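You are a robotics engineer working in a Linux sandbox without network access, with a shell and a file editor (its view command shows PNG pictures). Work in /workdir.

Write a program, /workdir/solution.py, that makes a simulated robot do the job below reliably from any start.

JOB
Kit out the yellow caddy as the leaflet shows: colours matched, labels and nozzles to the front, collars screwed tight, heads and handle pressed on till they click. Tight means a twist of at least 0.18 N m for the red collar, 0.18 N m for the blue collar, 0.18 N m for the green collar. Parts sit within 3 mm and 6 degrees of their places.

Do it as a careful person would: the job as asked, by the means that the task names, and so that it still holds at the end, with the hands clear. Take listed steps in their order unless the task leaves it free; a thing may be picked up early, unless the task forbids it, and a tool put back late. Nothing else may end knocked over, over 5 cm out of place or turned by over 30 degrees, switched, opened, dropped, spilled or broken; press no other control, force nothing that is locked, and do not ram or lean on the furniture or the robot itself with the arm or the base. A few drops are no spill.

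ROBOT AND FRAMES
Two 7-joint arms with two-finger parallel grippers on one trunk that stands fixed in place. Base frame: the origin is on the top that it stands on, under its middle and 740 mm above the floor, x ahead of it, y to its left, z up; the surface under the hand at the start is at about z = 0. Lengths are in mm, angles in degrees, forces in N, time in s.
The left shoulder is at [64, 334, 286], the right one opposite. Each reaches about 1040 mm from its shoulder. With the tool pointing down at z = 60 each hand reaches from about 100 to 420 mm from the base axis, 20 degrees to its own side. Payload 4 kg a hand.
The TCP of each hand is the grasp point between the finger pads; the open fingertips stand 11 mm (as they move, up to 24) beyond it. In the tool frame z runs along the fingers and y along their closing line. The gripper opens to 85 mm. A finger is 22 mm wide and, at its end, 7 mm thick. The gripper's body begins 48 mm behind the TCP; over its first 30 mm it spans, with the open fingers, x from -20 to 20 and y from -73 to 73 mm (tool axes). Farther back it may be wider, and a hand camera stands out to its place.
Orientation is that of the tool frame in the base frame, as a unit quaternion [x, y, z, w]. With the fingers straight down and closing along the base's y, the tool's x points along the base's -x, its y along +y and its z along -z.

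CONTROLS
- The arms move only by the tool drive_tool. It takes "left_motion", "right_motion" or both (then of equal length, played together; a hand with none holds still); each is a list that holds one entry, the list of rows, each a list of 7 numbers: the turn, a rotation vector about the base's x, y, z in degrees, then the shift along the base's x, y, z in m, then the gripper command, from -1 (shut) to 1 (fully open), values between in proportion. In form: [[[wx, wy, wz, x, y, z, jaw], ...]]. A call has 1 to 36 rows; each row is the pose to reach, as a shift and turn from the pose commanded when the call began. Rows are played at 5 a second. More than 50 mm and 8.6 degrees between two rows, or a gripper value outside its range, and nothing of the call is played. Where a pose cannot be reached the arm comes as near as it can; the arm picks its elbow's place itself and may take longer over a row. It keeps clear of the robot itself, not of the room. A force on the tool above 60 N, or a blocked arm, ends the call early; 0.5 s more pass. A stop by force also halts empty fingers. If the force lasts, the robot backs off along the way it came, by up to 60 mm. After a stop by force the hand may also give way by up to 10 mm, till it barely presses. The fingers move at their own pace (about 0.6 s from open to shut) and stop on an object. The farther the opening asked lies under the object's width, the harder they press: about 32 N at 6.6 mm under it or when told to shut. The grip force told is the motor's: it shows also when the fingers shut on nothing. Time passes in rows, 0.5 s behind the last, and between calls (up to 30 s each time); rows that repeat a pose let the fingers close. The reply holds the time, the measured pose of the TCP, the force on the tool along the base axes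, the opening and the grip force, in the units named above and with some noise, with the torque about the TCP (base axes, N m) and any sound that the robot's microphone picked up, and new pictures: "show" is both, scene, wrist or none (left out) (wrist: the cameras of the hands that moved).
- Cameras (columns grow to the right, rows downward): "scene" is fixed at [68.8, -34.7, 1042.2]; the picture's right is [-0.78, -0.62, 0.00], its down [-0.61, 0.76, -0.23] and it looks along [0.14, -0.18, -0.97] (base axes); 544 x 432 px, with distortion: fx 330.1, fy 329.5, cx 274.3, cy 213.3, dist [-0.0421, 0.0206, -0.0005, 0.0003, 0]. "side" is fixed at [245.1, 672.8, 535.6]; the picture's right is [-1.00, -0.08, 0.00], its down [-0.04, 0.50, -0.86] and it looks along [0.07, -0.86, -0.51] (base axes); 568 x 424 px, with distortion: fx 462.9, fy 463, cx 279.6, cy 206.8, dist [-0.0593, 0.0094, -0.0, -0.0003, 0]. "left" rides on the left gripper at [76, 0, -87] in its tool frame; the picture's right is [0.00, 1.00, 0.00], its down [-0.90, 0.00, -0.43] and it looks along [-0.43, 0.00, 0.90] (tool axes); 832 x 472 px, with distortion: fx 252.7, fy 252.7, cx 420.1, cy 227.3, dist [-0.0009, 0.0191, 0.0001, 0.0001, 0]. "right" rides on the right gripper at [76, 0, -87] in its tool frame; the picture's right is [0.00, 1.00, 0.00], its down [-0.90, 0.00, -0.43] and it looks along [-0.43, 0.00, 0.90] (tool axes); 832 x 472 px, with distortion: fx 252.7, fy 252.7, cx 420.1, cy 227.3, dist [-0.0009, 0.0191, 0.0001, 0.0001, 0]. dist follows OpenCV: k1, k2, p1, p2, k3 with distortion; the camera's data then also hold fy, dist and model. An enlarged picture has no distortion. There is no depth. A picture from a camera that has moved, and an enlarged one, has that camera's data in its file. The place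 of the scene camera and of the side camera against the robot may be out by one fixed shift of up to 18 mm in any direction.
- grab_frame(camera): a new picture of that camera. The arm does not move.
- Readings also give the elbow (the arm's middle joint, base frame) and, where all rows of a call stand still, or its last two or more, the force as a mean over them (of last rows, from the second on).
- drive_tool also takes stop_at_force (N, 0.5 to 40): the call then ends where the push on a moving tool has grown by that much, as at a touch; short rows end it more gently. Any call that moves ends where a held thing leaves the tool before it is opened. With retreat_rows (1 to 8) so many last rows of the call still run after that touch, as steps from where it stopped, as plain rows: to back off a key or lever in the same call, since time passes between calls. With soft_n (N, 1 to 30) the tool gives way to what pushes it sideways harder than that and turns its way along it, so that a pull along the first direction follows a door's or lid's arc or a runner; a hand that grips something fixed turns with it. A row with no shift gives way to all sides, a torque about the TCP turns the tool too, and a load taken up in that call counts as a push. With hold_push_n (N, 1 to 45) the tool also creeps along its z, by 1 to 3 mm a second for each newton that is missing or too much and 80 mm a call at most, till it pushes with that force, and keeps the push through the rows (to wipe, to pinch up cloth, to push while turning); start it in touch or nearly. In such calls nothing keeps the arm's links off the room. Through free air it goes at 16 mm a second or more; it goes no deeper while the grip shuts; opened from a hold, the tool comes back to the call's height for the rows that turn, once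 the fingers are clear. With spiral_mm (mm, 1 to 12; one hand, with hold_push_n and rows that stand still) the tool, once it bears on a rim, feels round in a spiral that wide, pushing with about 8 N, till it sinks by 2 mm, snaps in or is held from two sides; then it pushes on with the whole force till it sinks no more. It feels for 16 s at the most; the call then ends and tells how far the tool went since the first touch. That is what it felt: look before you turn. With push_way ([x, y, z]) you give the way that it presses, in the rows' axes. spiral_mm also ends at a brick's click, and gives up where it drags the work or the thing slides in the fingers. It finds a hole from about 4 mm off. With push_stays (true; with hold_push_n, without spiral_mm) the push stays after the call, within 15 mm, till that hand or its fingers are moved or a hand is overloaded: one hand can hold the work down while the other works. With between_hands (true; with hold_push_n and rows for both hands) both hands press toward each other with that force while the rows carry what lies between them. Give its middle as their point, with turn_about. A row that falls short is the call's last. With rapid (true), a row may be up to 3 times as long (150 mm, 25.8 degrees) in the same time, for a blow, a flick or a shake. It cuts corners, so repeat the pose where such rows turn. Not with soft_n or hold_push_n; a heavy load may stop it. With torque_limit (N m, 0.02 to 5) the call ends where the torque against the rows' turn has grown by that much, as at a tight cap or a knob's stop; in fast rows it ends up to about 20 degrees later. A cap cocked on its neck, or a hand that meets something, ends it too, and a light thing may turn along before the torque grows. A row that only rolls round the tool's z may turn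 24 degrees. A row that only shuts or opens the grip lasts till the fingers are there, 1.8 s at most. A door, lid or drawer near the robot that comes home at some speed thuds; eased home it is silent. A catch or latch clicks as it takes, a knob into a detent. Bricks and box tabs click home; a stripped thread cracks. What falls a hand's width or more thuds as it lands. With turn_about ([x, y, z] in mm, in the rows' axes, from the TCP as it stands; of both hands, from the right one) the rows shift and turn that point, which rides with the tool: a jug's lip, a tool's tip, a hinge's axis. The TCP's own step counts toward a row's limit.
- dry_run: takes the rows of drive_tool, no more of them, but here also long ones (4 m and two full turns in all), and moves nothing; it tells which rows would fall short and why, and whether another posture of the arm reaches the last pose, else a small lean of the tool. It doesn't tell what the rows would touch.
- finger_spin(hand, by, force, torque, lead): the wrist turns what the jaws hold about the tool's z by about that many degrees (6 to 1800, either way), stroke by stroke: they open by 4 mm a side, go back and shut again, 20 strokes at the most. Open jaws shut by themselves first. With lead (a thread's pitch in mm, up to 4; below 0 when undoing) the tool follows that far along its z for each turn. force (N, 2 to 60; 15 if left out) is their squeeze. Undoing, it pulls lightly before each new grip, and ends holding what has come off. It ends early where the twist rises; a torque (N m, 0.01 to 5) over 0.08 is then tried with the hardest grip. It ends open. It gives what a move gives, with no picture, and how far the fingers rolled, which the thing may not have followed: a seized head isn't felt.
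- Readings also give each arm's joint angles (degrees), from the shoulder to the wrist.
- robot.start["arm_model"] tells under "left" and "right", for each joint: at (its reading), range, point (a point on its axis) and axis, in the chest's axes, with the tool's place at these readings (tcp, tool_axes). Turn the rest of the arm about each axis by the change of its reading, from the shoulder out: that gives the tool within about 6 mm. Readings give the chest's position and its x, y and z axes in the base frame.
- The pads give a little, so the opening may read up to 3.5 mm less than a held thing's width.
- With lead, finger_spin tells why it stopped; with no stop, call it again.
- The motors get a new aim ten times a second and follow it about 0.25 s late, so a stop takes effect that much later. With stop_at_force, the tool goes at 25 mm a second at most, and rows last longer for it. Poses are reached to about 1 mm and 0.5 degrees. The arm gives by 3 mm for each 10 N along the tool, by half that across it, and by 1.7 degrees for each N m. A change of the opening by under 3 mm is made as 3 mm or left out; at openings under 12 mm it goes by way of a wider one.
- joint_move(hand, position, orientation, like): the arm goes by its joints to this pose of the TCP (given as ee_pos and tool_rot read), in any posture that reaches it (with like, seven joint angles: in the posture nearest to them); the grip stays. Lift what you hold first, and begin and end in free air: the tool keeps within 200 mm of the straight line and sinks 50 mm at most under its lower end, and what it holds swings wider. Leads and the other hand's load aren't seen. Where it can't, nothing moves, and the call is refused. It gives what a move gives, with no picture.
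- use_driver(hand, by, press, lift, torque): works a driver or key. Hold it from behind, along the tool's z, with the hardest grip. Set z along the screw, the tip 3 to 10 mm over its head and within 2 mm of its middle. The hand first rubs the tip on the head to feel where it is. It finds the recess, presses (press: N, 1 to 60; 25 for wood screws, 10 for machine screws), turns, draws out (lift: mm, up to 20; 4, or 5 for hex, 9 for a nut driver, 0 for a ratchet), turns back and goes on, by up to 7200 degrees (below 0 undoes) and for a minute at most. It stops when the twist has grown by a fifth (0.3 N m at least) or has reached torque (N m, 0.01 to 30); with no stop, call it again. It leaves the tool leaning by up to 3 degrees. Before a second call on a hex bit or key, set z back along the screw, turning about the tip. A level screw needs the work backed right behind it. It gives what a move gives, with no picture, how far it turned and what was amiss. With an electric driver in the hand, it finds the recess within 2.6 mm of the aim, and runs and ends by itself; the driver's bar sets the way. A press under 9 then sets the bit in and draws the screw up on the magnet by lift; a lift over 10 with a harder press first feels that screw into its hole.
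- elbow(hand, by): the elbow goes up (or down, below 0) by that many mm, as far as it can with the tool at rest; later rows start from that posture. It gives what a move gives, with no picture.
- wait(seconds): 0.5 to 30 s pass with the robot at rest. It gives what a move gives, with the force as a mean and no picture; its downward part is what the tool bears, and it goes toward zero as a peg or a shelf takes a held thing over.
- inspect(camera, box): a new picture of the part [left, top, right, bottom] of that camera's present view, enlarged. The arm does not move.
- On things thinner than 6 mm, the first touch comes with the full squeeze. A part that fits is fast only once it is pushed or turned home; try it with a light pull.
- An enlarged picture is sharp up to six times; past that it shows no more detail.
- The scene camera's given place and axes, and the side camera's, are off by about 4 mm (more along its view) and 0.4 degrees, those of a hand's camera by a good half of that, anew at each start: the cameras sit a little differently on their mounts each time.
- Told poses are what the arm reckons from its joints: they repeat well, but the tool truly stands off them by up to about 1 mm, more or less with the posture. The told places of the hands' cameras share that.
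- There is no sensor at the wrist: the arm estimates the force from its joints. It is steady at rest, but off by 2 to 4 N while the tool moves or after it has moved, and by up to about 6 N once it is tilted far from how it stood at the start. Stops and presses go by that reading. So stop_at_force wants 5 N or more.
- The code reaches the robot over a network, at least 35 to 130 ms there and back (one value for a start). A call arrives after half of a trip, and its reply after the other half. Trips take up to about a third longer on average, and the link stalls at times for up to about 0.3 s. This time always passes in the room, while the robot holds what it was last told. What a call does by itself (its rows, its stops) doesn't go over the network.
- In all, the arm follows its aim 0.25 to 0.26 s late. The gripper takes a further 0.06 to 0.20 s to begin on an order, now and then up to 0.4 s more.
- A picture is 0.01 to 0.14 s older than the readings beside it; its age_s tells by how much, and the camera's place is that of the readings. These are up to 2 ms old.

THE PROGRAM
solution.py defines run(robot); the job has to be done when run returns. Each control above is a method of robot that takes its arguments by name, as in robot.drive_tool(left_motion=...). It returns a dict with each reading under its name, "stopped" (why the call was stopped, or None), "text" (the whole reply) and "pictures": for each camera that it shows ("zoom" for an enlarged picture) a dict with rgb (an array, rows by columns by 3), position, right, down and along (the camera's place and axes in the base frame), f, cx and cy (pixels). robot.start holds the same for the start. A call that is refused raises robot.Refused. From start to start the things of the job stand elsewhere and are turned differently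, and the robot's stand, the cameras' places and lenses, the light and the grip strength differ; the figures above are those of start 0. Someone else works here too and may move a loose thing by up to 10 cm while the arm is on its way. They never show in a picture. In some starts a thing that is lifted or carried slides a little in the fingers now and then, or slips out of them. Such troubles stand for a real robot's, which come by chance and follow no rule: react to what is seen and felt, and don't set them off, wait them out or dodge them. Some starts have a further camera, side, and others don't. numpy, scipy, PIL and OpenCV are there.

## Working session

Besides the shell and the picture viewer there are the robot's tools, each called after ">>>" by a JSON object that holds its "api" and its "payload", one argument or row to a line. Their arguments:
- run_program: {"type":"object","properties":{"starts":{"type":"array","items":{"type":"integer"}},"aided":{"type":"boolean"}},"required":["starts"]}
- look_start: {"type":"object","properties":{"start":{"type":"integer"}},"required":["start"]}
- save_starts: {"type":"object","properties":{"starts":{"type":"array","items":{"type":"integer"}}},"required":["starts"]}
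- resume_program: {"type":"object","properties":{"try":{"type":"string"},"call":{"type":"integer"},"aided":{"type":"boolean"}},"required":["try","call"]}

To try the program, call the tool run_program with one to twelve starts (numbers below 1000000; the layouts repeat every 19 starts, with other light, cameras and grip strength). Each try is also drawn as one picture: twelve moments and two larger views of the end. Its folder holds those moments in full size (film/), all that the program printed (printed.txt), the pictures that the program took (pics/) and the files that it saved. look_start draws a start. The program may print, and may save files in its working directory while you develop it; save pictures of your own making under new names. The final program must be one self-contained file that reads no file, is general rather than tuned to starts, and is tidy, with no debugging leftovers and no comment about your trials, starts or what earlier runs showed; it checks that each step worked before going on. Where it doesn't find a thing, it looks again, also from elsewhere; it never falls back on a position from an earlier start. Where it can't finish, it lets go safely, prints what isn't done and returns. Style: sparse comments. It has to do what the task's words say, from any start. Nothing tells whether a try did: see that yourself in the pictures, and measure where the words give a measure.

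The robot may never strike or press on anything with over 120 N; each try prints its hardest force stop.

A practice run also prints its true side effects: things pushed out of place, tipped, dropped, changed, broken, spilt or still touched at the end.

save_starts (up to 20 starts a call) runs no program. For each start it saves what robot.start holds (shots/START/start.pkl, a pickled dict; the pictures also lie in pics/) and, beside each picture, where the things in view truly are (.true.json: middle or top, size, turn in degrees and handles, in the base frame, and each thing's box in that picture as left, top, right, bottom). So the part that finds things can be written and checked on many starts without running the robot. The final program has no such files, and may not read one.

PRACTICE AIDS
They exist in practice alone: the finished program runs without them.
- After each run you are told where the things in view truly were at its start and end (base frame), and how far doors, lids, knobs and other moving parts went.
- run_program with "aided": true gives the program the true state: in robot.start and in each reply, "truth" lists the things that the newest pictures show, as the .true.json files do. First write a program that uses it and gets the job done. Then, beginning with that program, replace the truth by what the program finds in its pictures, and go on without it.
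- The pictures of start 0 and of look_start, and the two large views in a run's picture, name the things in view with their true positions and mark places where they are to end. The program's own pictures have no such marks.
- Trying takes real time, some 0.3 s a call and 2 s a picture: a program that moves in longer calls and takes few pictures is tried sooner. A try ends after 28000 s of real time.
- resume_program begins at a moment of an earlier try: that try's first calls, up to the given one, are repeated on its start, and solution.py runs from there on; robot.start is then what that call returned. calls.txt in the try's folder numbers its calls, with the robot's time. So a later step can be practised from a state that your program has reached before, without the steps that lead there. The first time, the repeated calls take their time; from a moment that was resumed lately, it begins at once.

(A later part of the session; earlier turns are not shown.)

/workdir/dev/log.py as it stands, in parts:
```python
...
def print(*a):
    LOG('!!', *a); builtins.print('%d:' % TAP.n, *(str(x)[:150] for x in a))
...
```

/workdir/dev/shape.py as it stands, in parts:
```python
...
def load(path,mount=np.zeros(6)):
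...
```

>>> {"api": "run_program", "payload": {
  "starts": [10,6,9,17],
  "aided": true
}}

```text
start 10: the program ran to its end; ended at 211 s after 164 calls; force stops 0; side effects: none; picture: runs/011_start10/film.png
truly, at the start (base frame, mm): cleaning caddy middle [321.0, 29.0, 29.0], turned -92.0 degrees; red-banded sprayer bottle middle [321.0, 232.0, 70.0], turned 59.0 degrees; dip tube middle [364.0, -234.0, 88.0], turned -106.0 degrees; blue-banded sprayer bottle middle [415.0, 219.0, 70.0], turned -178.0 degrees; dip tube middle [346.0, -295.0, 88.0], turned -106.0 degrees; green-banded sprayer bottle middle [211.0, 248.0, 70.0], turned 110.0 degrees; dip tube middle [328.0, -357.0, 88.0], turned -106.0 degrees; scrubbing brush middle [406.0, 446.0, 59.0], turned 33.0 degrees; pumice block middle [148.0, 59.0, 38.0], turned -9.0 degrees; red collar middle [204.0, -254.0, 19.0], turned -106.0 degrees; red trigger head middle [256.0, -336.0, 46.0], turned -106.0 degrees; blue collar middle [186.0, -316.0, 19.0], turned -106.0 degrees; blue trigger head middle [291.0, -213.0, 46.0], turned -106.0 degrees; green collar middle [221.0, -193.0, 19.0], turned -106.0 degrees; green trigger head middle [273.0, -274.0, 46.0], turned -106.0 degrees; caddy handle middle [398.0, -341.0, 125.0], turned -106.0 degrees
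truly, at the end (base frame, mm): cleaning caddy middle [321.0, 29.0, 29.0], turned -92.0 degrees; red-banded sprayer bottle middle [118.0, 19.0, 27.0], turned -123.0 degrees; dip tube middle [364.0, -234.0, 88.0], turned -106.0 degrees; blue-banded sprayer bottle middle [415.0, 219.0, 70.0], turned -178.0 degrees; dip tube middle [346.0, -295.0, 88.0], turned -106.0 degrees; green-banded sprayer bottle middle [211.0, 248.0, 70.0], turned 110.0 degrees; dip tube middle [328.0, -357.0, 88.0], turned -106.0 degrees; scrubbing brush middle [406.0, 446.0, 59.0], turned 33.0 degrees; pumice block middle [149.0, 61.0, 38.0], turned -19.0 degrees; red collar middle [204.0, -254.0, 19.0], turned -106.0 degrees; red trigger head middle [256.0, -336.0, 46.0], turned -106.0 degrees; blue collar middle [186.0, -316.0, 19.0], turned -106.0 degrees; blue trigger head middle [291.0, -213.0, 46.0], turned -106.0 degrees; green collar middle [221.0, -193.0, 19.0], turned -106.0 degrees; green trigger head middle [273.0, -274.0, 46.0], turned -106.0 degrees; caddy handle middle [398.0, -341.0, 125.0], turned -106.0 degrees
57: red bottle: the red bottle could not be lined up
87: red bottle: the red bottle could not be lined up
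88: While getting clear: the red bottle slipped out
111: red bottle: the label of the red bottle is not to be seen
123: red bottle: the label of the red bottle is not to be seen
134: red bottle: the label of the red bottle is not to be seen
144: red bottle: the label of the red bottle is not to be seen
154: red bottle: the label of the red bottle is not to be seen
162: red bottle: the label of the red bottle is not to be seen
164: Not done: red bottle, blue bottle, green bottle, red dip tube, blue dip tube, green dip tube, red collar, blue collar, green collar, red head, blue he

start 6: the program ran to its end; ended at 920 s after 672 calls; force stops 1, the hardest at 62 N; side effects: none; picture: runs/011_start6/film.png
truly, at the start (base frame, mm): cleaning caddy middle [239.0, -14.0, 29.0], turned 5.0 degrees; red-banded sprayer bottle middle [311.0, 277.0, 70.0], turned -64.0 degrees; dip tube middle [317.0, -186.0, 88.0], turned -85.0 degrees; blue-banded sprayer bottle middle [367.0, 151.0, 70.0], turned 24.0 degrees; dip tube middle [323.0, -249.0, 88.0], turned -85.0 degrees; green-banded sprayer bottle middle [449.0, 365.0, 70.0], turned 126.0 degrees; dip tube middle [329.0, -313.0, 88.0], turned -85.0 degrees; scrubbing brush middle [87.0, 164.0, 59.0], turned -174.0 degrees; pumice block middle [245.0, 150.0, 38.0], turned -117.0 degrees; red collar middle [176.0, -263.0, 19.0], turned -85.0 degrees; red trigger head middle [254.0, -320.0, 46.0], turned -85.0 degrees; blue collar middle [182.0, -327.0, 19.0], turned -85.0 degrees; blue trigger head middle [242.0, -193.0, 46.0], turned -85.0 degrees; green collar middle [170.0, -199.0, 19.0], turned -85.0 degrees; green trigger head middle [248.0, -256.0, 46.0], turned -85.0 degrees; caddy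 handle middle [388.0, -273.0, 125.0], turned -85.0 degrees
truly, at the end (base frame, mm): cleaning caddy middle [239.0, -14.0, 29.0], turned 5.0 degrees; red-banded sprayer bottle middle [152.0, -60.0, 82.0], turned 5.0 degrees; dip tube middle [317.0, -186.0, 88.0], turned -85.0 degrees; blue-banded sprayer bottle middle [243.0, -52.0, 82.0], turned 5.0 degrees; dip tube middle [323.0, -249.0, 88.0], turned -85.0 degrees; green-banded sprayer bottle middle [449.0, 365.0, 70.0], turned 126.0 degrees; dip tube middle [329.0, -313.0, 88.0], turned -85.0 degrees; scrubbing brush middle [87.0, 164.0, 59.0], turned -174.0 degrees; pumice block middle [245.0, 150.0, 38.0], turned -117.0 degrees; red collar middle [176.0, -263.0, 19.0], turned -85.0 degrees; red trigger head middle [254.0, -320.0, 46.0], turned -85.0 degrees; blue collar middle [182.0, -327.0, 19.0], turned -85.0 degrees; blue trigger head middle [242.0, -193.0, 46.0], turned -85.0 degrees; green collar middle [170.0, -199.0, 19.0], turned -85.0 degrees; green trigger head middle [248.0, -256.0, 46.0], turned -85.0 degrees; caddy handle middle [388.0, -273.0, 125.0], turned -85.0 degrees
174: green bottle: the green bottle is no longer where it was
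229: green bottle: it found no way there; nothing moved
324: green bottle: the green bottle is nowhere to be seen
379: green bottle: it found no way there; nothing moved
474: green bottle: the green bottle is nowhere to be seen
476: green bottle: it found no way there; nothing moved
573: green bottle: the green bottle is nowhere to be seen
669: green bottle: the green bottle is nowhere to be seen
672: Not done: green bottle, red dip tube, blue dip tube, green dip tube, red collar, blue collar, green collar, red head, blue head, green head, brush, pu

start 9: the program ran to its end; ended at 1013 s after 521 calls; force stops 0; side effects: none; picture: runs/011_start9/film.png
truly, at the start (base frame, mm): cleaning caddy middle [305.0, 120.0, 29.0], turned -90.0 degrees; red-banded sprayer bottle middle [175.0, 319.0, 70.0], turned -30.0 degrees; dip tube middle [294.0, -67.0, 88.0], turned -92.0 degrees; blue-banded sprayer bottle middle [396.0, 333.0, 70.0], turned 135.0 degrees; dip tube middle [292.0, -131.0, 88.0], turned -92.0 degrees; green-banded sprayer bottle middle [303.0, 426.0, 70.0], turned 149.0 degrees; dip tube middle [290.0, -195.0, 88.0], turned -92.0 degrees; scrubbing brush middle [438.0, 497.0, 59.0], turned -73.0 degrees; pumice block middle [421.0, 227.0, 38.0], turned -87.0 degrees; red collar middle [144.0, -126.0, 19.0], turned -92.0 degrees; red trigger head middle [215.0, -193.0, 46.0], turned -92.0 degrees; blue collar middle [127.0, -192.0, 19.0], turned 70.0 degrees; blue trigger head middle [219.0, -65.0, 46.0], turned -92.0 degrees; green collar middle [146.0, -62.0, 19.0], turned -92.0 degrees; green trigger head middle [217.0, -128.0, 46.0], turned -92.0 degrees; caddy handle middle [354.0, -163.0, 125.0], turned -92.0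 degrees
truly, at the end (base frame, mm): cleaning caddy middle [303.0, 116.0, 29.0], turned -90.0 degrees; red-banded sprayer bottle middle [264.0, 208.0, 82.0], turned -91.0 degrees; dip tube middle [264.0, 116.0, 103.0], turned -62.0 degrees; blue-banded sprayer bottle middle [264.0, 116.0, 82.0], turned -90.0 degrees; dip tube middle [266.0, 24.0, 103.0], turned -83.0 degrees; green-banded sprayer bottle middle [266.0, 24.0, 82.0], turned -89.0 degrees; dip tube middle [265.0, 209.0, 103.0], turned -64.0 degrees; scrubbing brush middle [344.0, 209.0, 71.0], turned -152.0 degrees; pumice block middle [345.0, 25.0, 50.0], turned -90.0 degrees; red collar middle [264.0, 208.0, 146.0], turned -101.0 degrees; red trigger head middle [254.0, 208.0, 170.0], turned -90.0 degrees; blue collar middle [264.0, 116.0, 146.0], turned 57.0 degrees; blue trigger head middle [254.0, 117.0, 169.0], turned -90.0 degrees; green collar middle [266.0, 24.0, 146.0], turned -90.0 degrees; green trigger head middle [256.0, 24.0, 170.0], turned -90.0 degrees; caddy handle middle [345.0, 116.0, 129.0], turned 89.0 degrees
404: handle: the right hand fell short (None)
420: handle: the left hand fell short (None)
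438: handle: the left hand fell short (None)
454: handle: the left hand fell short (None)
469: handle: the left hand fell short (None)
487: handle: the left hand fell short (None)
521: Not done: handle

start 17: the program ran to its end; ended at 691 s after 454 calls; force stops 0; side effects: none; picture: runs/011_start17/film.png
truly, at the start (base frame, mm): cleaning caddy middle [288.0, 58.0, 29.0], turned -92.0 degrees; red-banded sprayer bottle middle [370.0, 307.0, 70.0], turned -85.0 degrees; dip tube middle [354.0, -201.0, 88.0], turned -114.0 degrees; blue-banded sprayer bottle middle [439.0, 191.0, 70.0], turned 10.0 degrees; dip tube middle [328.0, -260.0, 88.0], turned -114.0 degrees; green-banded sprayer bottle middle [253.0, 445.0, 70.0], turned 103.0 degrees; dip tube middle [303.0, -318.0, 88.0], turned -114.0 degrees; scrubbing brush middle [426.0, -5.0, 59.0], turned -21.0 degrees; pumice block middle [138.0, 115.0, 38.0], turned -102.0 degrees; red collar middle [193.0, -201.0, 19.0], turned -114.0 degrees; red trigger head middle [233.0, -288.0, 46.0], turned -114.0 degrees; blue collar middle [167.0, -259.0, 19.0], turned -114.0 degrees; blue trigger head middle [284.0, -171.0, 46.0], turned -114.0 degrees; green collar middle [218.0, -142.0, 19.0], turned -114.0 degrees; green trigger head middle [259.0, -229.0, 46.0], turned -114.0 degrees; caddy handle middle [374.0, -312.0, 125.0], turned -114.0 degrees
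truly, at the end (base frame, mm): cleaning caddy middle [288.0, 58.0, 29.0], turned -92.0 degrees; red-banded sprayer bottle middle [253.0, 150.0, 82.0], turned -91.0 degrees; dip tube middle [354.0, -201.0, 88.0], turned -114.0 degrees; blue-banded sprayer bottle middle [251.0, 58.0, 82.0], turned -92.0 degrees; dip tube middle [328.0, -260.0, 88.0], turned -114.0 degrees; green-banded sprayer bottle middle [253.0, 445.0, 70.0], turned 103.0 degrees; dip tube middle [303.0, -318.0, 88.0], turned -114.0 degrees; scrubbing brush middle [426.0, -5.0, 59.0], turned -21.0 degrees; pumice block middle [138.0, 115.0, 38.0], turned -102.0 degrees; red collar middle [193.0, -201.0, 19.0], turned -114.0 degrees; red trigger head middle [233.0, -288.0, 46.0], turned -114.0 degrees; blue collar middle [167.0, -259.0, 19.0], turned -114.0 degrees; blue trigger head middle [284.0, -171.0, 46.0], turned -114.0 degrees; green collar middle [218.0, -142.0, 19.0], turned -114.0 degrees; green trigger head middle [259.0, -229.0, 46.0], turned -114.0 degrees; caddy handle middle [374.0, -312.0, 125.0], turned -114.0 degrees
132: blue bottle: the blue bottle is no longer where it was
188: blue bottle: the blue bottle is no longer where it was
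290: blue bottle: the blue bottle is no longer where it was
345: blue bottle: the blue bottle is no longer where it was
448: blue bottle: it found no way there; nothing moved
450: blue bottle: it found no way there; nothing moved
452: blue bottle: it found no way there; nothing moved
454: Not done: blue bottle, green bottle, red dip tube, blue dip tube, green dip tube, red collar, blue collar, green collar, red head, blue head, green he
```

```bash
cd /workdir; cut -c1-190 runs/011_start9/log.txt | sed -n '1,42p'; grep -n "handle" runs/011_start9/log.txt | sed -n 2p
```

```text
   8     4   swing left (400 40 420|180 0)
  13     9   swing right (340 -280 400|90 0)
  18    15   swing right (370 -330 420|-0 10)
  23    20   swing left (220 100 400|-140 10)
  28    27   swing left (400 0 420|-0 12)
  33    31   swing left (370 330 420|-0 10)
  36    31   spot caddy True at [304.4 118.5  28.5] yaw -90 lean 0.0 ERR [-0.6 -1.5 -0.5] 0.1 (tilt 0) sup 0.49 cpu 6
  36    31   spot red head True at [ 215.1 -192.    46.6] yaw -91 lean 3.7 ERR [0.1 1.  0.6] 0.6 (tilt 3) sup 0.63 cpu 5
  36    31   spot blue head True at [210.4 -64.8  46.6] yaw -90 lean 3.7 ERR [-8.6  0.2  0.6] 1.5 (tilt 3) sup 0.40 cpu 6
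  36    31   spot green head True at [ 210.2 -127.6   46.6] yaw -94 lean 3.7 ERR [-6.8  0.4  0.6] -1.9 (tilt 3) sup 0.37 cpu 6
  36    31   spot parts tray True at [ 247.4 -129.8   68.8] yaw -92 lean 0.0 sup 0.38 cpu 9
  36    31   spot red collar True at [ 144.9 -125.9   18.7] yaw -0 lean 0.0 ERR [ 0.9  0.1 -0.3] 0.0 (tilt 0) sup 0.72
  36    31   spot blue collar True at [ 128.  -191.4   18.7] yaw 0 lean 0.0 ERR [ 1.   0.6 -0.3] 0.0 (tilt 0) sup 0.69
  36    31   spot green collar True at [147.  -62.3  18.7] yaw 0 lean 0.0 ERR [ 1.  -0.3 -0.3] 0.0 (tilt 0) sup 0.70
  36    31   spot red bottle True at [175.  318.6  70.7] yaw -30 lean 0.0 ERR [-0.  -0.4  0.7] -0.1 (tilt 0) sup 0.62 cpu 3
  36    31   spot blue bottle True at [396.9 332.5  70.8] yaw 45 lean 0.0 ERR [ 0.9 -0.5  0.8] -89.5 (tilt 0) sup 0.68 cpu 3
  36    31   spot green bottle True at [303.8 425.6  70.7] yaw 59 lean 0.0 ERR [ 0.8 -0.4  0.7] -89.7 (tilt 0) sup 0.60 cpu 4
  36    31   spot brush True at [438.4 496.3  58.9] yaw 0 lean 0.0 ERR [ 0.4 -0.7 -0.1] -0.0 (tilt 0) sup 0.69 cpu 3
  36    31   spot pumice block True at [421.1 226.2  37.5] yaw 92 lean 0.0 ERR [ 0.1 -0.8 -0.5] -0.6 (tilt 0) sup 0.68 cpu 6
  36    31   spot red dip tube True at [ 290.4 -194.7   88.5] yaw -92 lean 0.0 ERR [0.4 0.3 0.5] 0.0 (tilt 0) sup 0.72
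  36    31   spot blue dip tube True at [294.3 -67.2  88.5] yaw -92 lean 0.0 ERR [ 0.3 -0.2  0.5] 0.0 (tilt 0) sup 0.71
  36    31   spot green dip tube True at [ 292.4 -131.    88.5] yaw -92 lean 0.0 ERR [ 0.4 -0.   0.5] 0.0 (tilt 0) sup 0.70
  36    31   spot handle True at [ 354.  -162.9  125. ] yaw -92 lean 0.0 ERR [-0.   0.1  0. ] -0.3 (tilt 0) sup 0.63
  36    31  survey [-0.2, 0.65, -6.28, -0.04, 0.0, -0.07] [-3.0, -0.41, 1.06, -0.1, 0.14, 0.07]['red bottle'] cpu 66
  36    31    transfer red bottle right (174 319 97|-30 15) w 54.0/70.0 c 6
  36    31    route left (340 535 420|-0 10) cost 276 z [420.4 420. ] q3 4
  37    64    route right (190 310 280|-30 15) cost 18 z [419.7 280. ] q3 5
  40    70    glance False sup 0.64
  40    70    route right (190 310 164|-30 15) cost 15 z [280.3 182.6] q3 -4
  42    73    confirm red bottle True at [174.4 318.9  70.7] yaw -31 lean 0.0 ERR [-0.6 -0.1  0.7] -0.6 (tilt 0) sup 0.77
  44    77    . drive_tool {'stop_at_force': 12} right [173.5, 320.0, 96.4] F [-0.4, -0.4, 0.4] w 69.8 []
  45    79   take red bottle w 53.8 q [ 71.3  56.   -4.6  57.7 -12.   63.1 -99.1]
  46    80   route right (268 212 169|-90 15) cost 24 z [218. 218.] q3 -4
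  48    84   check_hold red bottle at [268.  211.7 143.5] yaw -90 lean 1.3 ERR [0.  0.7 2.5] -0.3 (tilt 0) sup 0.89 [-0.1  0.1 -1.6 -0.2 -1.2  0.1]
  49    84   confirm caddy True at [303.5 119.7  28.5] yaw -91 lean 0.0 ERR [-1.5 -0.3 -0.5] -0.9 (tilt 0) sup 0.68
  53    90   . drive_tool {'stop_at_force': 7} right [267.1, 214.1, 108.8] F [-1.2, 0.2, 0.2] w 53.8 ['stopped in row 9 (right hand): FORCE']
  58    94    confirm caddy True at [303.6 119.5  28.5] yaw -91 lean 0.0 ERR [-1.4 -0.5 -0.5] -1.1 (tilt 0) sup 0.68
  58    94   inspect red bottle True at [267.7 211.8  83.2] yaw -92 lean 0.2 ERR [-0.3 -0.2  1.2] -0.6 (tilt 0) sup 0.68
  58    94  install ======== red bottle done=True
  58    94    route right (370 -330 420|-0 10) cost 11 z [212.7 420. ] q3 13
  59    99    route left (517 301 320|-15 0) cost 273 z [419.3 320. ] q3 17
  61   102    confirm blue bottle True at [396.7 332.6  70.8] yaw 45 lean 0.0 ERR [ 0.7 -0.4  0.8] -90.0 (tilt 0) sup 0.80
278: 376   798    transfer handle right (354 -163 239|88 0) w 20/36 c 0
```

```bash
cd /workdir && grep -v -e route -e glance -e "confirm caddy" runs/011_start9/log.txt | sed 's/  */ /g; s/stopped in row//; s/drive_tool//' | awk '($1>110 && $1<136)||($1>175&&$1<215)||($1>290&&$1<312)||($1>390&&$1<406)||($1>490)' | cut -c1-200
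```

```text
 111 180 .  {'stop_at_force': 7} left [267.6, 28.1, 109.0] F [-2.9, 0.2, 0.7] w 53.8 [' 9 (left hand): FORCE']
 116 184 inspect green bottle True at [268. 27.6 83.1] yaw -90 lean 0.0 ERR [ 0. -0.4 1.1] -0.2 (tilt 0) sup 0.85
 116 184 install ======== green bottle done=True
 116 184 transfer red dip tube right (290 -195 167|-33 0) w 12/28 c 0
 118 192 swing left (340 535 420|-0 10)
 122 197 confirm red dip tube True at [ 289.6 -194.8 88.5] yaw -93 lean 0.0 ERR [-0.4 0.2 0.5] -0.0 (tilt 0) sup 0.76
 124 201 .  {'stop_at_force': 12} right [289.2, -195.0, 167.3] F [-0.5, -1.2, -0.3] w 27.7 []
 125 202 take red dip tube w 12.1 q [ 21.4 7.2 -9.8 129.1 1.9 44. -65.5]
 128 210 check_hold red dip tube at [268.9 213.2 258.4] yaw -60 lean 0.5 ERR [-1.1 0.2 -0.6] -0.0 (tilt 0) sup 0.55 [-0.5 0.1 1.2 -0. -0.1 -0. ]
 129 210 confirm red bottle True at [267.5 211.2 83.2] yaw -91 lean 0.2 ERR [-0.5 -0.8 1.2] -0.4 (tilt 0) sup 0.54
 133 219 .  {'stop_at_force': 7} right [267.5, 211.9, 181.8] F [-0.3, -0.1, 4.1] w 11.7 []
 177 294 check_hold green dip tube at [267.5 27.7 257.8] yaw -75 lean 0.3 ERR [-0.5 -0.3 -0.2] -0.0 (tilt 0) sup 0.79 [-0.2 0. 0.5 -0.1 -0.3 -0. ]
 178 294 confirm green bottle True at [268.2 27.4 83.1] yaw -90 lean 0.0 ERR [ 0.2 -0.6 1.1] 0.0 (tilt 0) sup 0.75
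 182 303 .  {'stop_at_force': 7} right [268.6, 27.7, 181.9] F [-1.1, 0.6, 0.5] w 12.1 [' 28 (right hand): FORCE']
 187 307 inspect green dip tube True at [267.6 27.3 101.3] yaw -90 lean 0.0 ERR [-0.4 -0.7 -1.7] -0.0 (tilt 0) sup 0.70
 187 307 install ======== green dip tube done=True cpu 4
 187 307 transfer red collar left (145 -126 33|-153 0) w 36/52 c 0 cpu 4
 189 315 swing right (370 -330 420|-0 10)
 194 326 swing left (145 -126 320|-153 0)
 196 329 confirm red collar True at [ 144.2 -126.3 18.7] yaw -3 lean 0.0 ERR [ 0.2 -0.3 -0.3] -0.0 (tilt 0) sup 0.83
 198 333 .  {'stop_at_force': 12} left [144.6, -126.2, 33.1] F [-2.4, 0.2, 0.1] w 52.3 []
 199 334 take red collar w 35.9 q [ 78.5 41.9 -1.3 102.7 1.5 35.2 72.3] cpu 4
 202 341 check_hold red collar at [269.2 211.9 217.6] yaw -0 lean 1.3 ERR [ 1.2 -0.1 -1.4] -0.0 (tilt 0) sup 0.81 [-0.9 0. 1.9 -0. 1.3 -0. ]
 203 341 confirm red dip tube True at [268.4 211.6 101.8] yaw -90 lean 0.1 ERR [ 0.4 -0.4 -1.2] -0.0 (tilt 0) sup 0.73
 206 346 .  {'stop_at_force': 7} left [267.7, 211.0, 169.7] F [-0.4, 1.0, 1.4] w 35.9 [' 10 (left hand): FORCE']
 207 415 . finger_spin {'by': 1200} left [265.7, 210.8, 161.9] F [-1.5, 1.1, -0.3] w 53.8 ['fingers rolled: 718.0', 'strokes: 6', 'stopped: the twist at the wrist rose to the torque asked for']
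 211 418 inspect red collar True at [267.7 212.6 144.6] yaw -90 lean 0.4 ERR [ 0.7 0.6 -1.4] -0.0 (tilt 0) sup 0.89
 211 418 install ======== red collar done=True cpu 5
 211 418 transfer blue collar left (128 -192 33|-179 0) w 36/52 c 0 cpu 3
 291 680 confirm blue head True at [206.6 -64.4 46.6] yaw -90 lean 3.7 ERR [-11.4 -0.4 0.6] 1.6 (tilt 3) sup 0.49
 293 684 .  {'stop_at_force': 12} left [213.7, -64.4, 73.1] F [-2.0, 1.3, 0.1] w 39.8 []
 294 685 take blue head w 24.6 q [ 65.1 33.8 -8.6 110.8 14.5 35. -83.5]
 297 691 check_hold blue head at [269.6 119.3 219.2] yaw -91 lean 0.4 ERR [-0.4 -0.7 -1.8] 0.5 (tilt 1) sup 0.78 [11.3 0.3 2.7 -0. -0.3 0.4]
 298 691 confirm blue collar True at [265.5 119.9 144.8] yaw -90 lean 0.3 ERR [-1.5 -0.1 -1.2] 0.0 (tilt 0) sup 0.80
 300 693 check_hold blue head at [257.8 120.5 223.3] yaw -90 lean 0.9 ERR [-0.2 -0.5 -0.7] 0.8 (tilt 1) sup 0.79 [ 0.4 -0. -0.6 0. 0.7 0.2]
 301 693 confirm blue collar True at [265.6 119.8 144.8] yaw -90 lean 0.3 ERR [-1.4 -0.2 -1.2] 0.0 (tilt 0) sup 0.86
 305 698 .  {'stop_at_force': 7} left [252.2, 119.5, 210.2] F [-2.5, 1.0, 0.1] w 24.6 []
 306 700 .  {'hold_push_n': 25} left [253.4, 119.7, 196.3] F [-4.7, 3.4, 24.9] w 24.6 ['heard: snap']
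 391 823 check_hold handle at [345. 129.6 201.9] yaw -90 lean 5.5 ERR [-1. 9.6 -0.1] 0.1 (tilt 0) sup 0.76 [ 0.4 -0.1 0.4 0.3 5.3 -0.2]
 395 831 check_hold handle at [346. 126.8 202.3] yaw 89 lean 4.2 ERR [-0. -2.2 0.3] 0.0 (tilt 6) sup 0.79 [-0.7 0.1 -0.6 -0.3 -4. 0.1]
 400 837 .  {'stop_at_force': 7} right [345.9, 119.0, 249.3] F [-0.1, -0.1, -1.7] w 19.9 []
 401 839 .  {'hold_push_n': 25} right [346.7, 120.0, 243.6] F [-0.8, -2.3, 25.5] w 19.9 ['heard: snap']
 404 843 !! handle: the right hand fell short (None)
 405 844 transfer handle left (347 120 243|-91 0) w 20/36 c 0
 491 969 confirm handle True at [343.5 120.3 94.6] yaw 90 lean 0.9 ERR [ -1.5 3.3 -34.4] -0.4 (tilt 0) sup 0.53
 494 975 .  {'stop_at_force': 12} left [343.4, 120.9, 208.0] F [-1.4, 1.0, -0.3] w 36.3 []
 496 977 take handle w 19.5 q [ 18.2 13.7 -20.7 111.8 5. 54.7 49.2]
 499 980 .  {'hold_push_n': 25} left [345.3, 121.6, 207.7] F [-4.5, 13.9, 22.6] w 19.5 []
 500 982 .  {'hold_push_n': 45} left [345.9, 121.3, 207.6] F [-11.1, 19.9, 45.2] w 19.5 []
 506 989 inspect handle True at [344.6 116.1 128.7] yaw -91 lean 0.4 ERR [-0.4 -0.9 -0.3] 0.4 (tilt 0) sup 0.75
 506 989 install ======== handle done=False
 506 989 transfer handle left (345 117 243|-91 0) w 20/36 c 0
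 508 991 confirm handle True at [344.9 115.7 128.7] yaw -91 lean 0.4 ERR [-0.1 -1.3 -0.3] 0.3 (tilt 0) sup 0.81
 510 996 .  {'stop_at_force': 12} left [345.3, 116.1, 242.9] F [-1.2, 0.0, -0.7] w 36.3 []
 511 997 take handle w 19.9 q [ 18.9 12.1 -21.2 106.4 4.7 62.5 48.7]
 512 999 .  {'hold_push_n': 25} left [345.1, 116.0, 242.8] F [-7.0, 4.4, 25.7] w 19.9 []
 513 1001 .  {'hold_push_n': 45} left [345.5, 114.3, 228.1] F [-11.2, 4.7, 36.7] w 19.5 []
 519 1007 inspect handle True at [344.6 116.3 129.1] yaw -91 lean 0.4 ERR [-0.4 0.3 0.1] 0.4 (tilt 0) sup 0.78
 519 1007 install ======== handle done=False
 521 1013 !! Not done: handle
 521 1013 end cpu 113.196941303
```

```bash
cd /workdir && cat > tools/calls.py <<'E'
import sys,pickle,numpy as np
from scipy.spatial.transform import Rotation as R
d,a,b=sys.argv[1],int(sys.argv[2]),int(sys.argv[3]); f=open('/workdir/runs/'+d+'/replies.pkl','rb'); word=sys.argv[4:] 
for i in range(b+1):
    n,kw,r=pickle.load(f)
    if i<a: continue
    if isinstance(r,str): print(i,n,kw,r); continue
    tr=[(t['centre'],t['yaw'],t['tilt']) for t in r.get('truth') or [] if any(w in t['name'] for w in word)]
    if n=='inspect':
        if tr: print(i,n,*tr)
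        continue
    h=kw.get('hand') or ('left' if 'left_motion' in kw else 'right'); rows=kw.get(h+'_motion',[[]])[0]; M=R.from_quat(r[h+'_tool_rot']).as_matrix()
    print(i,h[0],n[:5],len(rows),(np.array(rows[-1])*[1,1,1,1e3,1e3,1e3,1]).round(1).tolist() if rows else '',[k for k in kw if 'motion' not in k and n=='drive_tool'],'->',r[h+'_ee_pos'],'%.1f %.1f'%(np.degrees(np.arctan2(M[1,0],M[0,0])),np.degrees(np.arccos(-M[2,2]))),'F',r[h+'_force'],'w',r[h+'_width'],(r['stopped'] or '')[:30])
E
cat > tools/lg.sh <<'E'
#!/bin/sh
# lg.sh run from to [grep -v pattern]
grep -v -E "${4:-route|glance False|confirm caddy True|swing}" /workdir/runs/$1/log.txt | sed 's/  */ /g; s/stopped in row//; s/drive_tool//; s/\[ /[/g; s/(tilt 0) //; s/stop_at_force/feel/' | awk -v a=$2 -v b=$3 '$1>=a && $1<=b' | cut -d' ' -f2,4- | cut -c1-200
E
chmod +x tools/lg.sh; python3 tools/calls.py 011_start9 397 404; python3 tools/calls.py 011_start9 302 310;  python3 tools/calls.py 011_start9 42 55; tools/lg.sh 011_start10 44 100; tools/lg.sh 011_start6 112 180 | cut -c1-130
```

```text
397 r drive 3 [-4.1, -0.1, 0.3, -0.2, 1.1, -20.9, -1.0] [] -> [345.2, 119.5, 294.6] -91.0 1.1 F [-0.2, 1.0, -1.3] w 19.9 
398 r drive 1 [0.3, -0.0, 0.3, 0.1, -0.3, 0.5, -1.0] [] -> [345.1, 119.8, 296.0] -90.5 1.7 F [-0.7, 0.7, -1.1] w 19.9 
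399 r drive 1 [-0.2, -0.3, -0.2, 0.2, -0.6, -0.9, -1.0] [] -> [345.5, 118.5, 294.9] -90.4 1.4 F [0.3, 1.6, -1.1] w 19.9 
400 r drive 10 [0.1, 0.4, -0.3, -0.2, 0.7, -45.8, -1.0] ['stop_at_force'] -> [345.9, 119.0, 249.3] -91.0 1.5 F [-0.1, -0.1, -1.7] w 19.9 
401 r drive 8 [0.0, 0.0, 0.0, 0.0, 0.0, 0.0, -1.0] ['hold_push_n', 'push_way'] -> [346.7, 120.0, 243.6] -91.0 1.8 F [-0.8, -2.3, 25.5] w 19.9 
402 r drive 3 [0.0, 0.0, 0.0, 0.0, 0.0, 6.8, -1.0] [] -> [346.6, 119.9, 243.6] -91.0 1.8 F [0.7, -0.3, 14.1] w 19.9 
403 r drive 1 [0.0, 0.0, 0.0, 0.0, 0.0, 0.0, -0.2] [] -> [346.6, 119.9, 243.5] -91.0 1.8 F [-0.2, 0.4, -0.1] w 31.6 
404 r drive 6 [0.0, 0.0, 0.0, -0.0, -2.2, 70.0, -0.2] [] -> [345.2, 116.5, 304.9] -91.0 1.7 F [-1.0, 0.6, -1.4] w 31.6 
302 l drive 3 [-0.3, 0.7, 0.3, -1.5, -0.5, -21.6, -1.0] [] -> [253.1, 119.0, 229.6] 0.5 0.1 F [-1.6, 1.3, -0.4] w 24.6 
303 l drive 1 [0.0, 0.2, 0.1, -0.4, 0.9, -0.0, -1.0] [] -> [252.4, 120.2, 229.7] 0.8 0.4 F [-1.9, 0.3, 0.0] w 24.6 
304 l drive 1 [0.3, -0.0, -0.2, 0.3, -0.3, -0.1, -1.0] [] -> [253.4, 119.7, 229.3] 0.7 0.8 F [-2.4, 0.8, -1.3] w 24.6 
305 l drive 4 [-0.3, -0.3, -0.1, -0.7, 0.2, -19.7, -1.0] ['stop_at_force'] -> [252.2, 119.5, 210.2] 0.2 0.2 F [-2.5, 1.0, 0.1] w 24.6 
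306 l drive 8 [0.0, 0.0, 0.0, 0.0, 0.0, 0.0, -1.0] ['hold_push_n', 'push_way'] -> [253.4, 119.7, 196.3] 0.3 0.4 F [-4.7, 3.4, 24.9] w 24.6 
307 l drive 3 [0.0, 0.0, 0.0, 0.0, 0.0, 6.6, -1.0] [] -> [253.4, 119.8, 196.3] 0.2 0.4 F [-2.1, 1.5, 9.6] w 24.6 
308 l drive 1 [0.0, 0.0, 0.0, 0.0, 0.0, 0.0, -0.1] [] -> [253.2, 120.1, 196.3] 0.2 0.3 F [-1.3, 0.4, 0.0] w 37.1 
309 l drive 6 [0.0, 0.0, 0.0, -0.3, 0.3, 70.0, -0.1] [] -> [251.4, 120.7, 262.9] 0.2 0.5 F [-2.0, 1.1, -0.6] w 37.1 
310 l drive 1 [0.0, 0.0, 0.0, 0.0, 0.0, 0.0, 1.0] [] -> [251.6, 120.5, 262.6] 0.2 0.2 F [-1.3, 0.9, -1.3] w 85.0 
43 r drive 1 [0.0, 0.0, 0.0, 0.0, 0.0, 0.0, 0.6] [] -> [190.3, 309.5, 164.0] -30.5 14.9 F [-0.5, 0.3, 0.2] w 69.8 
44 r drive 15 [0.1, 0.1, -0.1, -16.7, 9.9, -67.3, 0.6] ['stop_at_force'] -> [173.5, 320.0, 96.4] -30.5 14.9 F [-0.4, -0.4, 0.4] w 69.8 
45 r drive 1 [0.0, 0.0, 0.0, 0.0, 0.0, 0.0, -1.0] [] -> [173.6, 320.1, 96.5] -30.5 15.0 F [-0.5, -0.8, 0.3] w 53.8 
46 r drive 5 [0.0, 0.0, 0.0, 0.0, 0.0, 52.0, -1.0] [] -> [173.4, 319.7, 149.9] -30.5 14.9 F [-0.2, 0.4, -0.2] w 53.8 
47 r drive 16 [0.1, 0.2, -59.5, 94.2, -107.5, 18.6, -1.0] [] -> [267.8, 212.9, 167.8] -90.2 15.1 F [-1.6, -1.3, -1.2] w 53.8 
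50 r drive 3 [-1.3, -0.3, -0.8, 0.2, 1.1, -21.8, -1.0] [] -> [268.4, 213.1, 146.1] -91.0 14.2 F [0.7, -0.2, -0.7] w 53.8 
51 r drive 1 [-0.4, 0.1, 0.2, -0.4, 0.9, -0.1, -1.0] [] -> [267.5, 214.2, 145.8] -90.6 13.6 F [-0.8, 0.4, -1.6] w 53.8 
52 r drive 1 [0.3, -0.0, -0.2, 0.5, -0.2, 0.2, -1.0] [] -> [268.5, 214.4, 145.5] -91.1 13.9 F [-1.7, 0.6, -0.3] w 53.8 
53 r drive 9 [-0.1, -0.2, 0.2, -0.5, -0.4, -42.5, -1.0] ['stop_at_force'] -> [267.1, 214.1, 108.8] -90.9 13.9 F [-1.2, 0.2, 0.2] w 53.8 stopped in row 9 (right hand):
54 r drive 1 [0.0, 0.0, 0.0, 0.0, 0.0, 0.0, 0.5] [] -> [267.8, 213.3, 109.0] -90.9 13.9 F [0.4, -0.2, 0.2] w 65.5 
55 r drive 6 [0.0, 0.0, 0.0, -0.6, -16.8, 68.0, 0.5] [] -> [267.3, 196.7, 177.4] -90.9 13.9 F [-1.0, -0.5, -1.4] w 65.5 
47 check_hold red bottle at [287. 125.1 157.7] yaw -92 lean 26.3 ERR [-0. 5.1 15.7] 0.2 (tilt 1) sup 0.70 [2.5 0.1 -12.9 0.1 -25.8 -0.1]
50 check_hold red bottle at [286.6 111.1 133.9] yaw -93 lean 25.1 ERR [-0.4 0.1 1.9] 0.5 (tilt 25) sup 0.89 [4. -0.2 11.6 0.2 25.6 0.1]
53 check_hold red bottle at [287.5 126.8 152.7] yaw -92 lean 25.9 ERR [-0.5 6.8 10.7] -0.4 sup 0.70 [-0.8 1.2 -7.7 0.4 -25.7 0.1]
56 check_hold red bottle at [286.9 111.2 139.5] yaw -92 lean 24.8 ERR [-0.1 0.2 1.5] -0.4 (tilt 25) sup 0.89 [4.1 -1. 6.2 -0.1 25.6 -0. ]
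57 !! red bottle: the red bottle could not be lined up
59 check_hold red bottle at [140.6 -119.7 129.3] yaw -180 lean 0.4 ERR [0.6 0.3 1.3] 0.3 sup 0.81 [-0.3 -0.1 0.6 0.1 -0.1 0.1]
63 .  {'feel': 7} left [139.9, -120.1, 96.7] F [-1.4, 0.6, 0.5] w 53.9 [' 9 (left hand): FORCE']
66 transfer red bottle left (139 -120 98|-180 0) w 54.0/70.0 c 0
71 confirm red bottle True at [139.4 -119.6 71.7] yaw -179 lean 0.2 ERR [0.4 -0.6 1.7] 1.0 sup 0.78
73 .  {'feel': 12} left [139.8, -119.3, 97.4] F [0.7, 0.5, 1.5] w 70.5 []
74 take red bottle w 53.9 q [53. 42.6 -43.1 100.3 36.4 52. 66.9]
77 check_hold red bottle at [287.7 126.5 155.9] yaw -93 lean 26.5 ERR [-0.3 5.5 13.9] -0.1 (tilt 1) sup 0.70 [1.1 0.5 -11. 0.2 -25.8 0.3]
80 check_hold red bottle at [286.9 111.4 134.8] yaw -92 lean 25.5 ERR [-0.1 0.4 1.8] -0.2 (tilt 26) sup 0.89 [3.7 -0.4 10.2 -0. 25.8 0.1]
83 check_hold red bottle at [287.2 126.8 155.7] yaw -92 lean 26.4 ERR [-0.8 5.8 13.7] -0.2 (tilt 1) sup 0.71 [0.9 0.7 -10.2 0.2 -25.8 0.1]
86 check_hold red bottle at [287. 110.5 136.3] yaw -92 lean 25.5 ERR [-0. 0.5 1.3] -0.3 (tilt 26) sup 0.89 [3.7 -0.6 9.5 -0.1 25.8 0. ]
87 !! red bottle: the red bottle could not be lined up
88 .  {} left [196.2, -70.4, 217.7] F [1.4, 1.4, -1.1] w 0.0 [' 15 (left hand): the held thing left the tool; the commanded pose is now the measured one']
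88 !! While getting clear: the red bottle slipped out
99 spot red bottle True at [116.7 20.2 26.9] yaw -123 lean 90.0 ERR [-1.3 1.2 -0.1] -0.2 (tilt 90) sup 0.68
115 inspect blue bottle True at [242.9 -51.6 82.8] yaw 5 lean 0.3 ERR [-0.1 0.4 0.8] 0.1 sup 0.84
115 install ======== blue bottle done=True
117 confirm green bottle True at [447.8 363.9 70.8] yaw 36 lean 0.0 ERR [-1.2 -1.1 0.8] -89.7 sup 0.59
119 confirm green bottle True at [447.9 365. 70.8] yaw 36 lean 0.0 ERR [-1.1 -0. 0.8] -90.1 sup 0.76
121 confirm green bottle True at [447.9 363.6 70.8] yaw 36 lean 0.0 ERR [-1.1 -1.4 0.8] -90.1 sup 0.74
121 transfer green bottle left (448 364 97|-54 0) w 54.0/70.0 c 0
126 spot green bottle False at [447.9 363.6 70.8] yaw 126 lean 0.0 ERR [-1.1 -1.4 0.8] -0.1 (tilt 0)
128 confirm green bottle False at [447.9 363.6 70.8] yaw 126 lean 0.0 ERR [-1.1 -1.4 0.8] -0.1 sup 0.11
136 spot green bottle True at [447.4 363.8 70.8] yaw 126 lean 0.0 ERR [-1.6 -1.2 0.8] 0.1 sup 0.69
136 transfer green bottle left (447 364 97|-54 0) w 54.0/70.0 c 0
141 spot green bottle False at [447.4 363.8 70.8] yaw 126 lean 0.0 ERR [-1.6 -1.2 0.8] 0.1 (tilt 0)
143 confirm green bottle False at [447.4 363.8 70.8] yaw 126 lean 0.0 ERR [-1.6 -1.2 0.8] 0.1 sup 0.13
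152 spot green bottle True at [447.4 363.7 70.8] yaw 126 lean 0.0 ERR [-1.6 -1.3 0.8] -0.1 sup 0.66
152 transfer green bottle left (447 364 97|-54 0) w 54.0/70.0 c 0
157 spot green bottle False at [447.4 363.7 70.8] yaw 126 lean 0.0 ERR [-1.6 -1.3 0.8] -0.1 (tilt 0)
159 confirm green bottle False at [447.4 363.7 70.8] yaw 126 lean 0.0 ERR [-1.6 -1.3 0.8] -0.1 sup 0.17
167 spot green bottle True at [447.2 363.8 70.8] yaw 126 lean 0.0 ERR [-1.8 -1.2 0.8] -0.2 sup 0.64
167 transfer green bottle left (447 364 97|-54 0) w 54.0/70.0 c 0
172 spot green bottle True at [703.7 295.4 26.9] yaw -76 lean 90.0 ERR [254.7 -69.6 -43.1] 158.0 sup 0.45
172 glance True sup 0.72
174 confirm green bottle False at [703.7 295.4 26.9] yaw -76 lean 90.0 ERR [254.7 -69.6 -43.1] 158.0 sup 0.00
174 !! green bottle: the green bottle is no longer where it was
175 .  {} left [685.6, 326.1, 310.4] F [-2.1, -2.6, 0.8] w 85.2 ['stops so far: 1', ' 21 (left hand): the arm was blocked; the com
```

```bash
cd /workdir && wc -l src/*.py dev/*.py tools/* && cat build.sh
```

```text
    97 src/00_head.py
    92 src/10_mesh.py
   205 src/15_parts.py
    41 src/20_arm.py
   133 src/30_view.py
   188 src/35_find.py
    83 src/40_hand.py
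   218 src/45_plan.py
   188 src/50_look.py
   209 src/55_job.py
    15 dev/e1.py
    26 dev/e2.py
    14 dev/e3.py
    36 dev/e4.py
    11 dev/e5.py
     9 dev/e6.py
    17 dev/f1.py
    21 dev/f2.py
    44 dev/f3.py
    41 dev/kin.py
    78 dev/log.py
    25 dev/plantest.py
    36 dev/replay.py
    67 dev/shape.py
    15 dev/tru.py
    37 dev/xlib.py
    13 tools/calls.py
    13 tools/dump.py
     3 tools/lg.sh
    14 tools/mont.py
    11 tools/tab.py
  2000 total
#!/bin/sh
# build.sh [dev]
cd /workdir; cat src/*.py > solution.py
[ -n "$1" ] && cat dev/log.py >> solution.py
[ -n "$2" ] && cat $2 >> solution.py
python3 -c "exec(open('solution.py').read())" && wc -l solution.py
```

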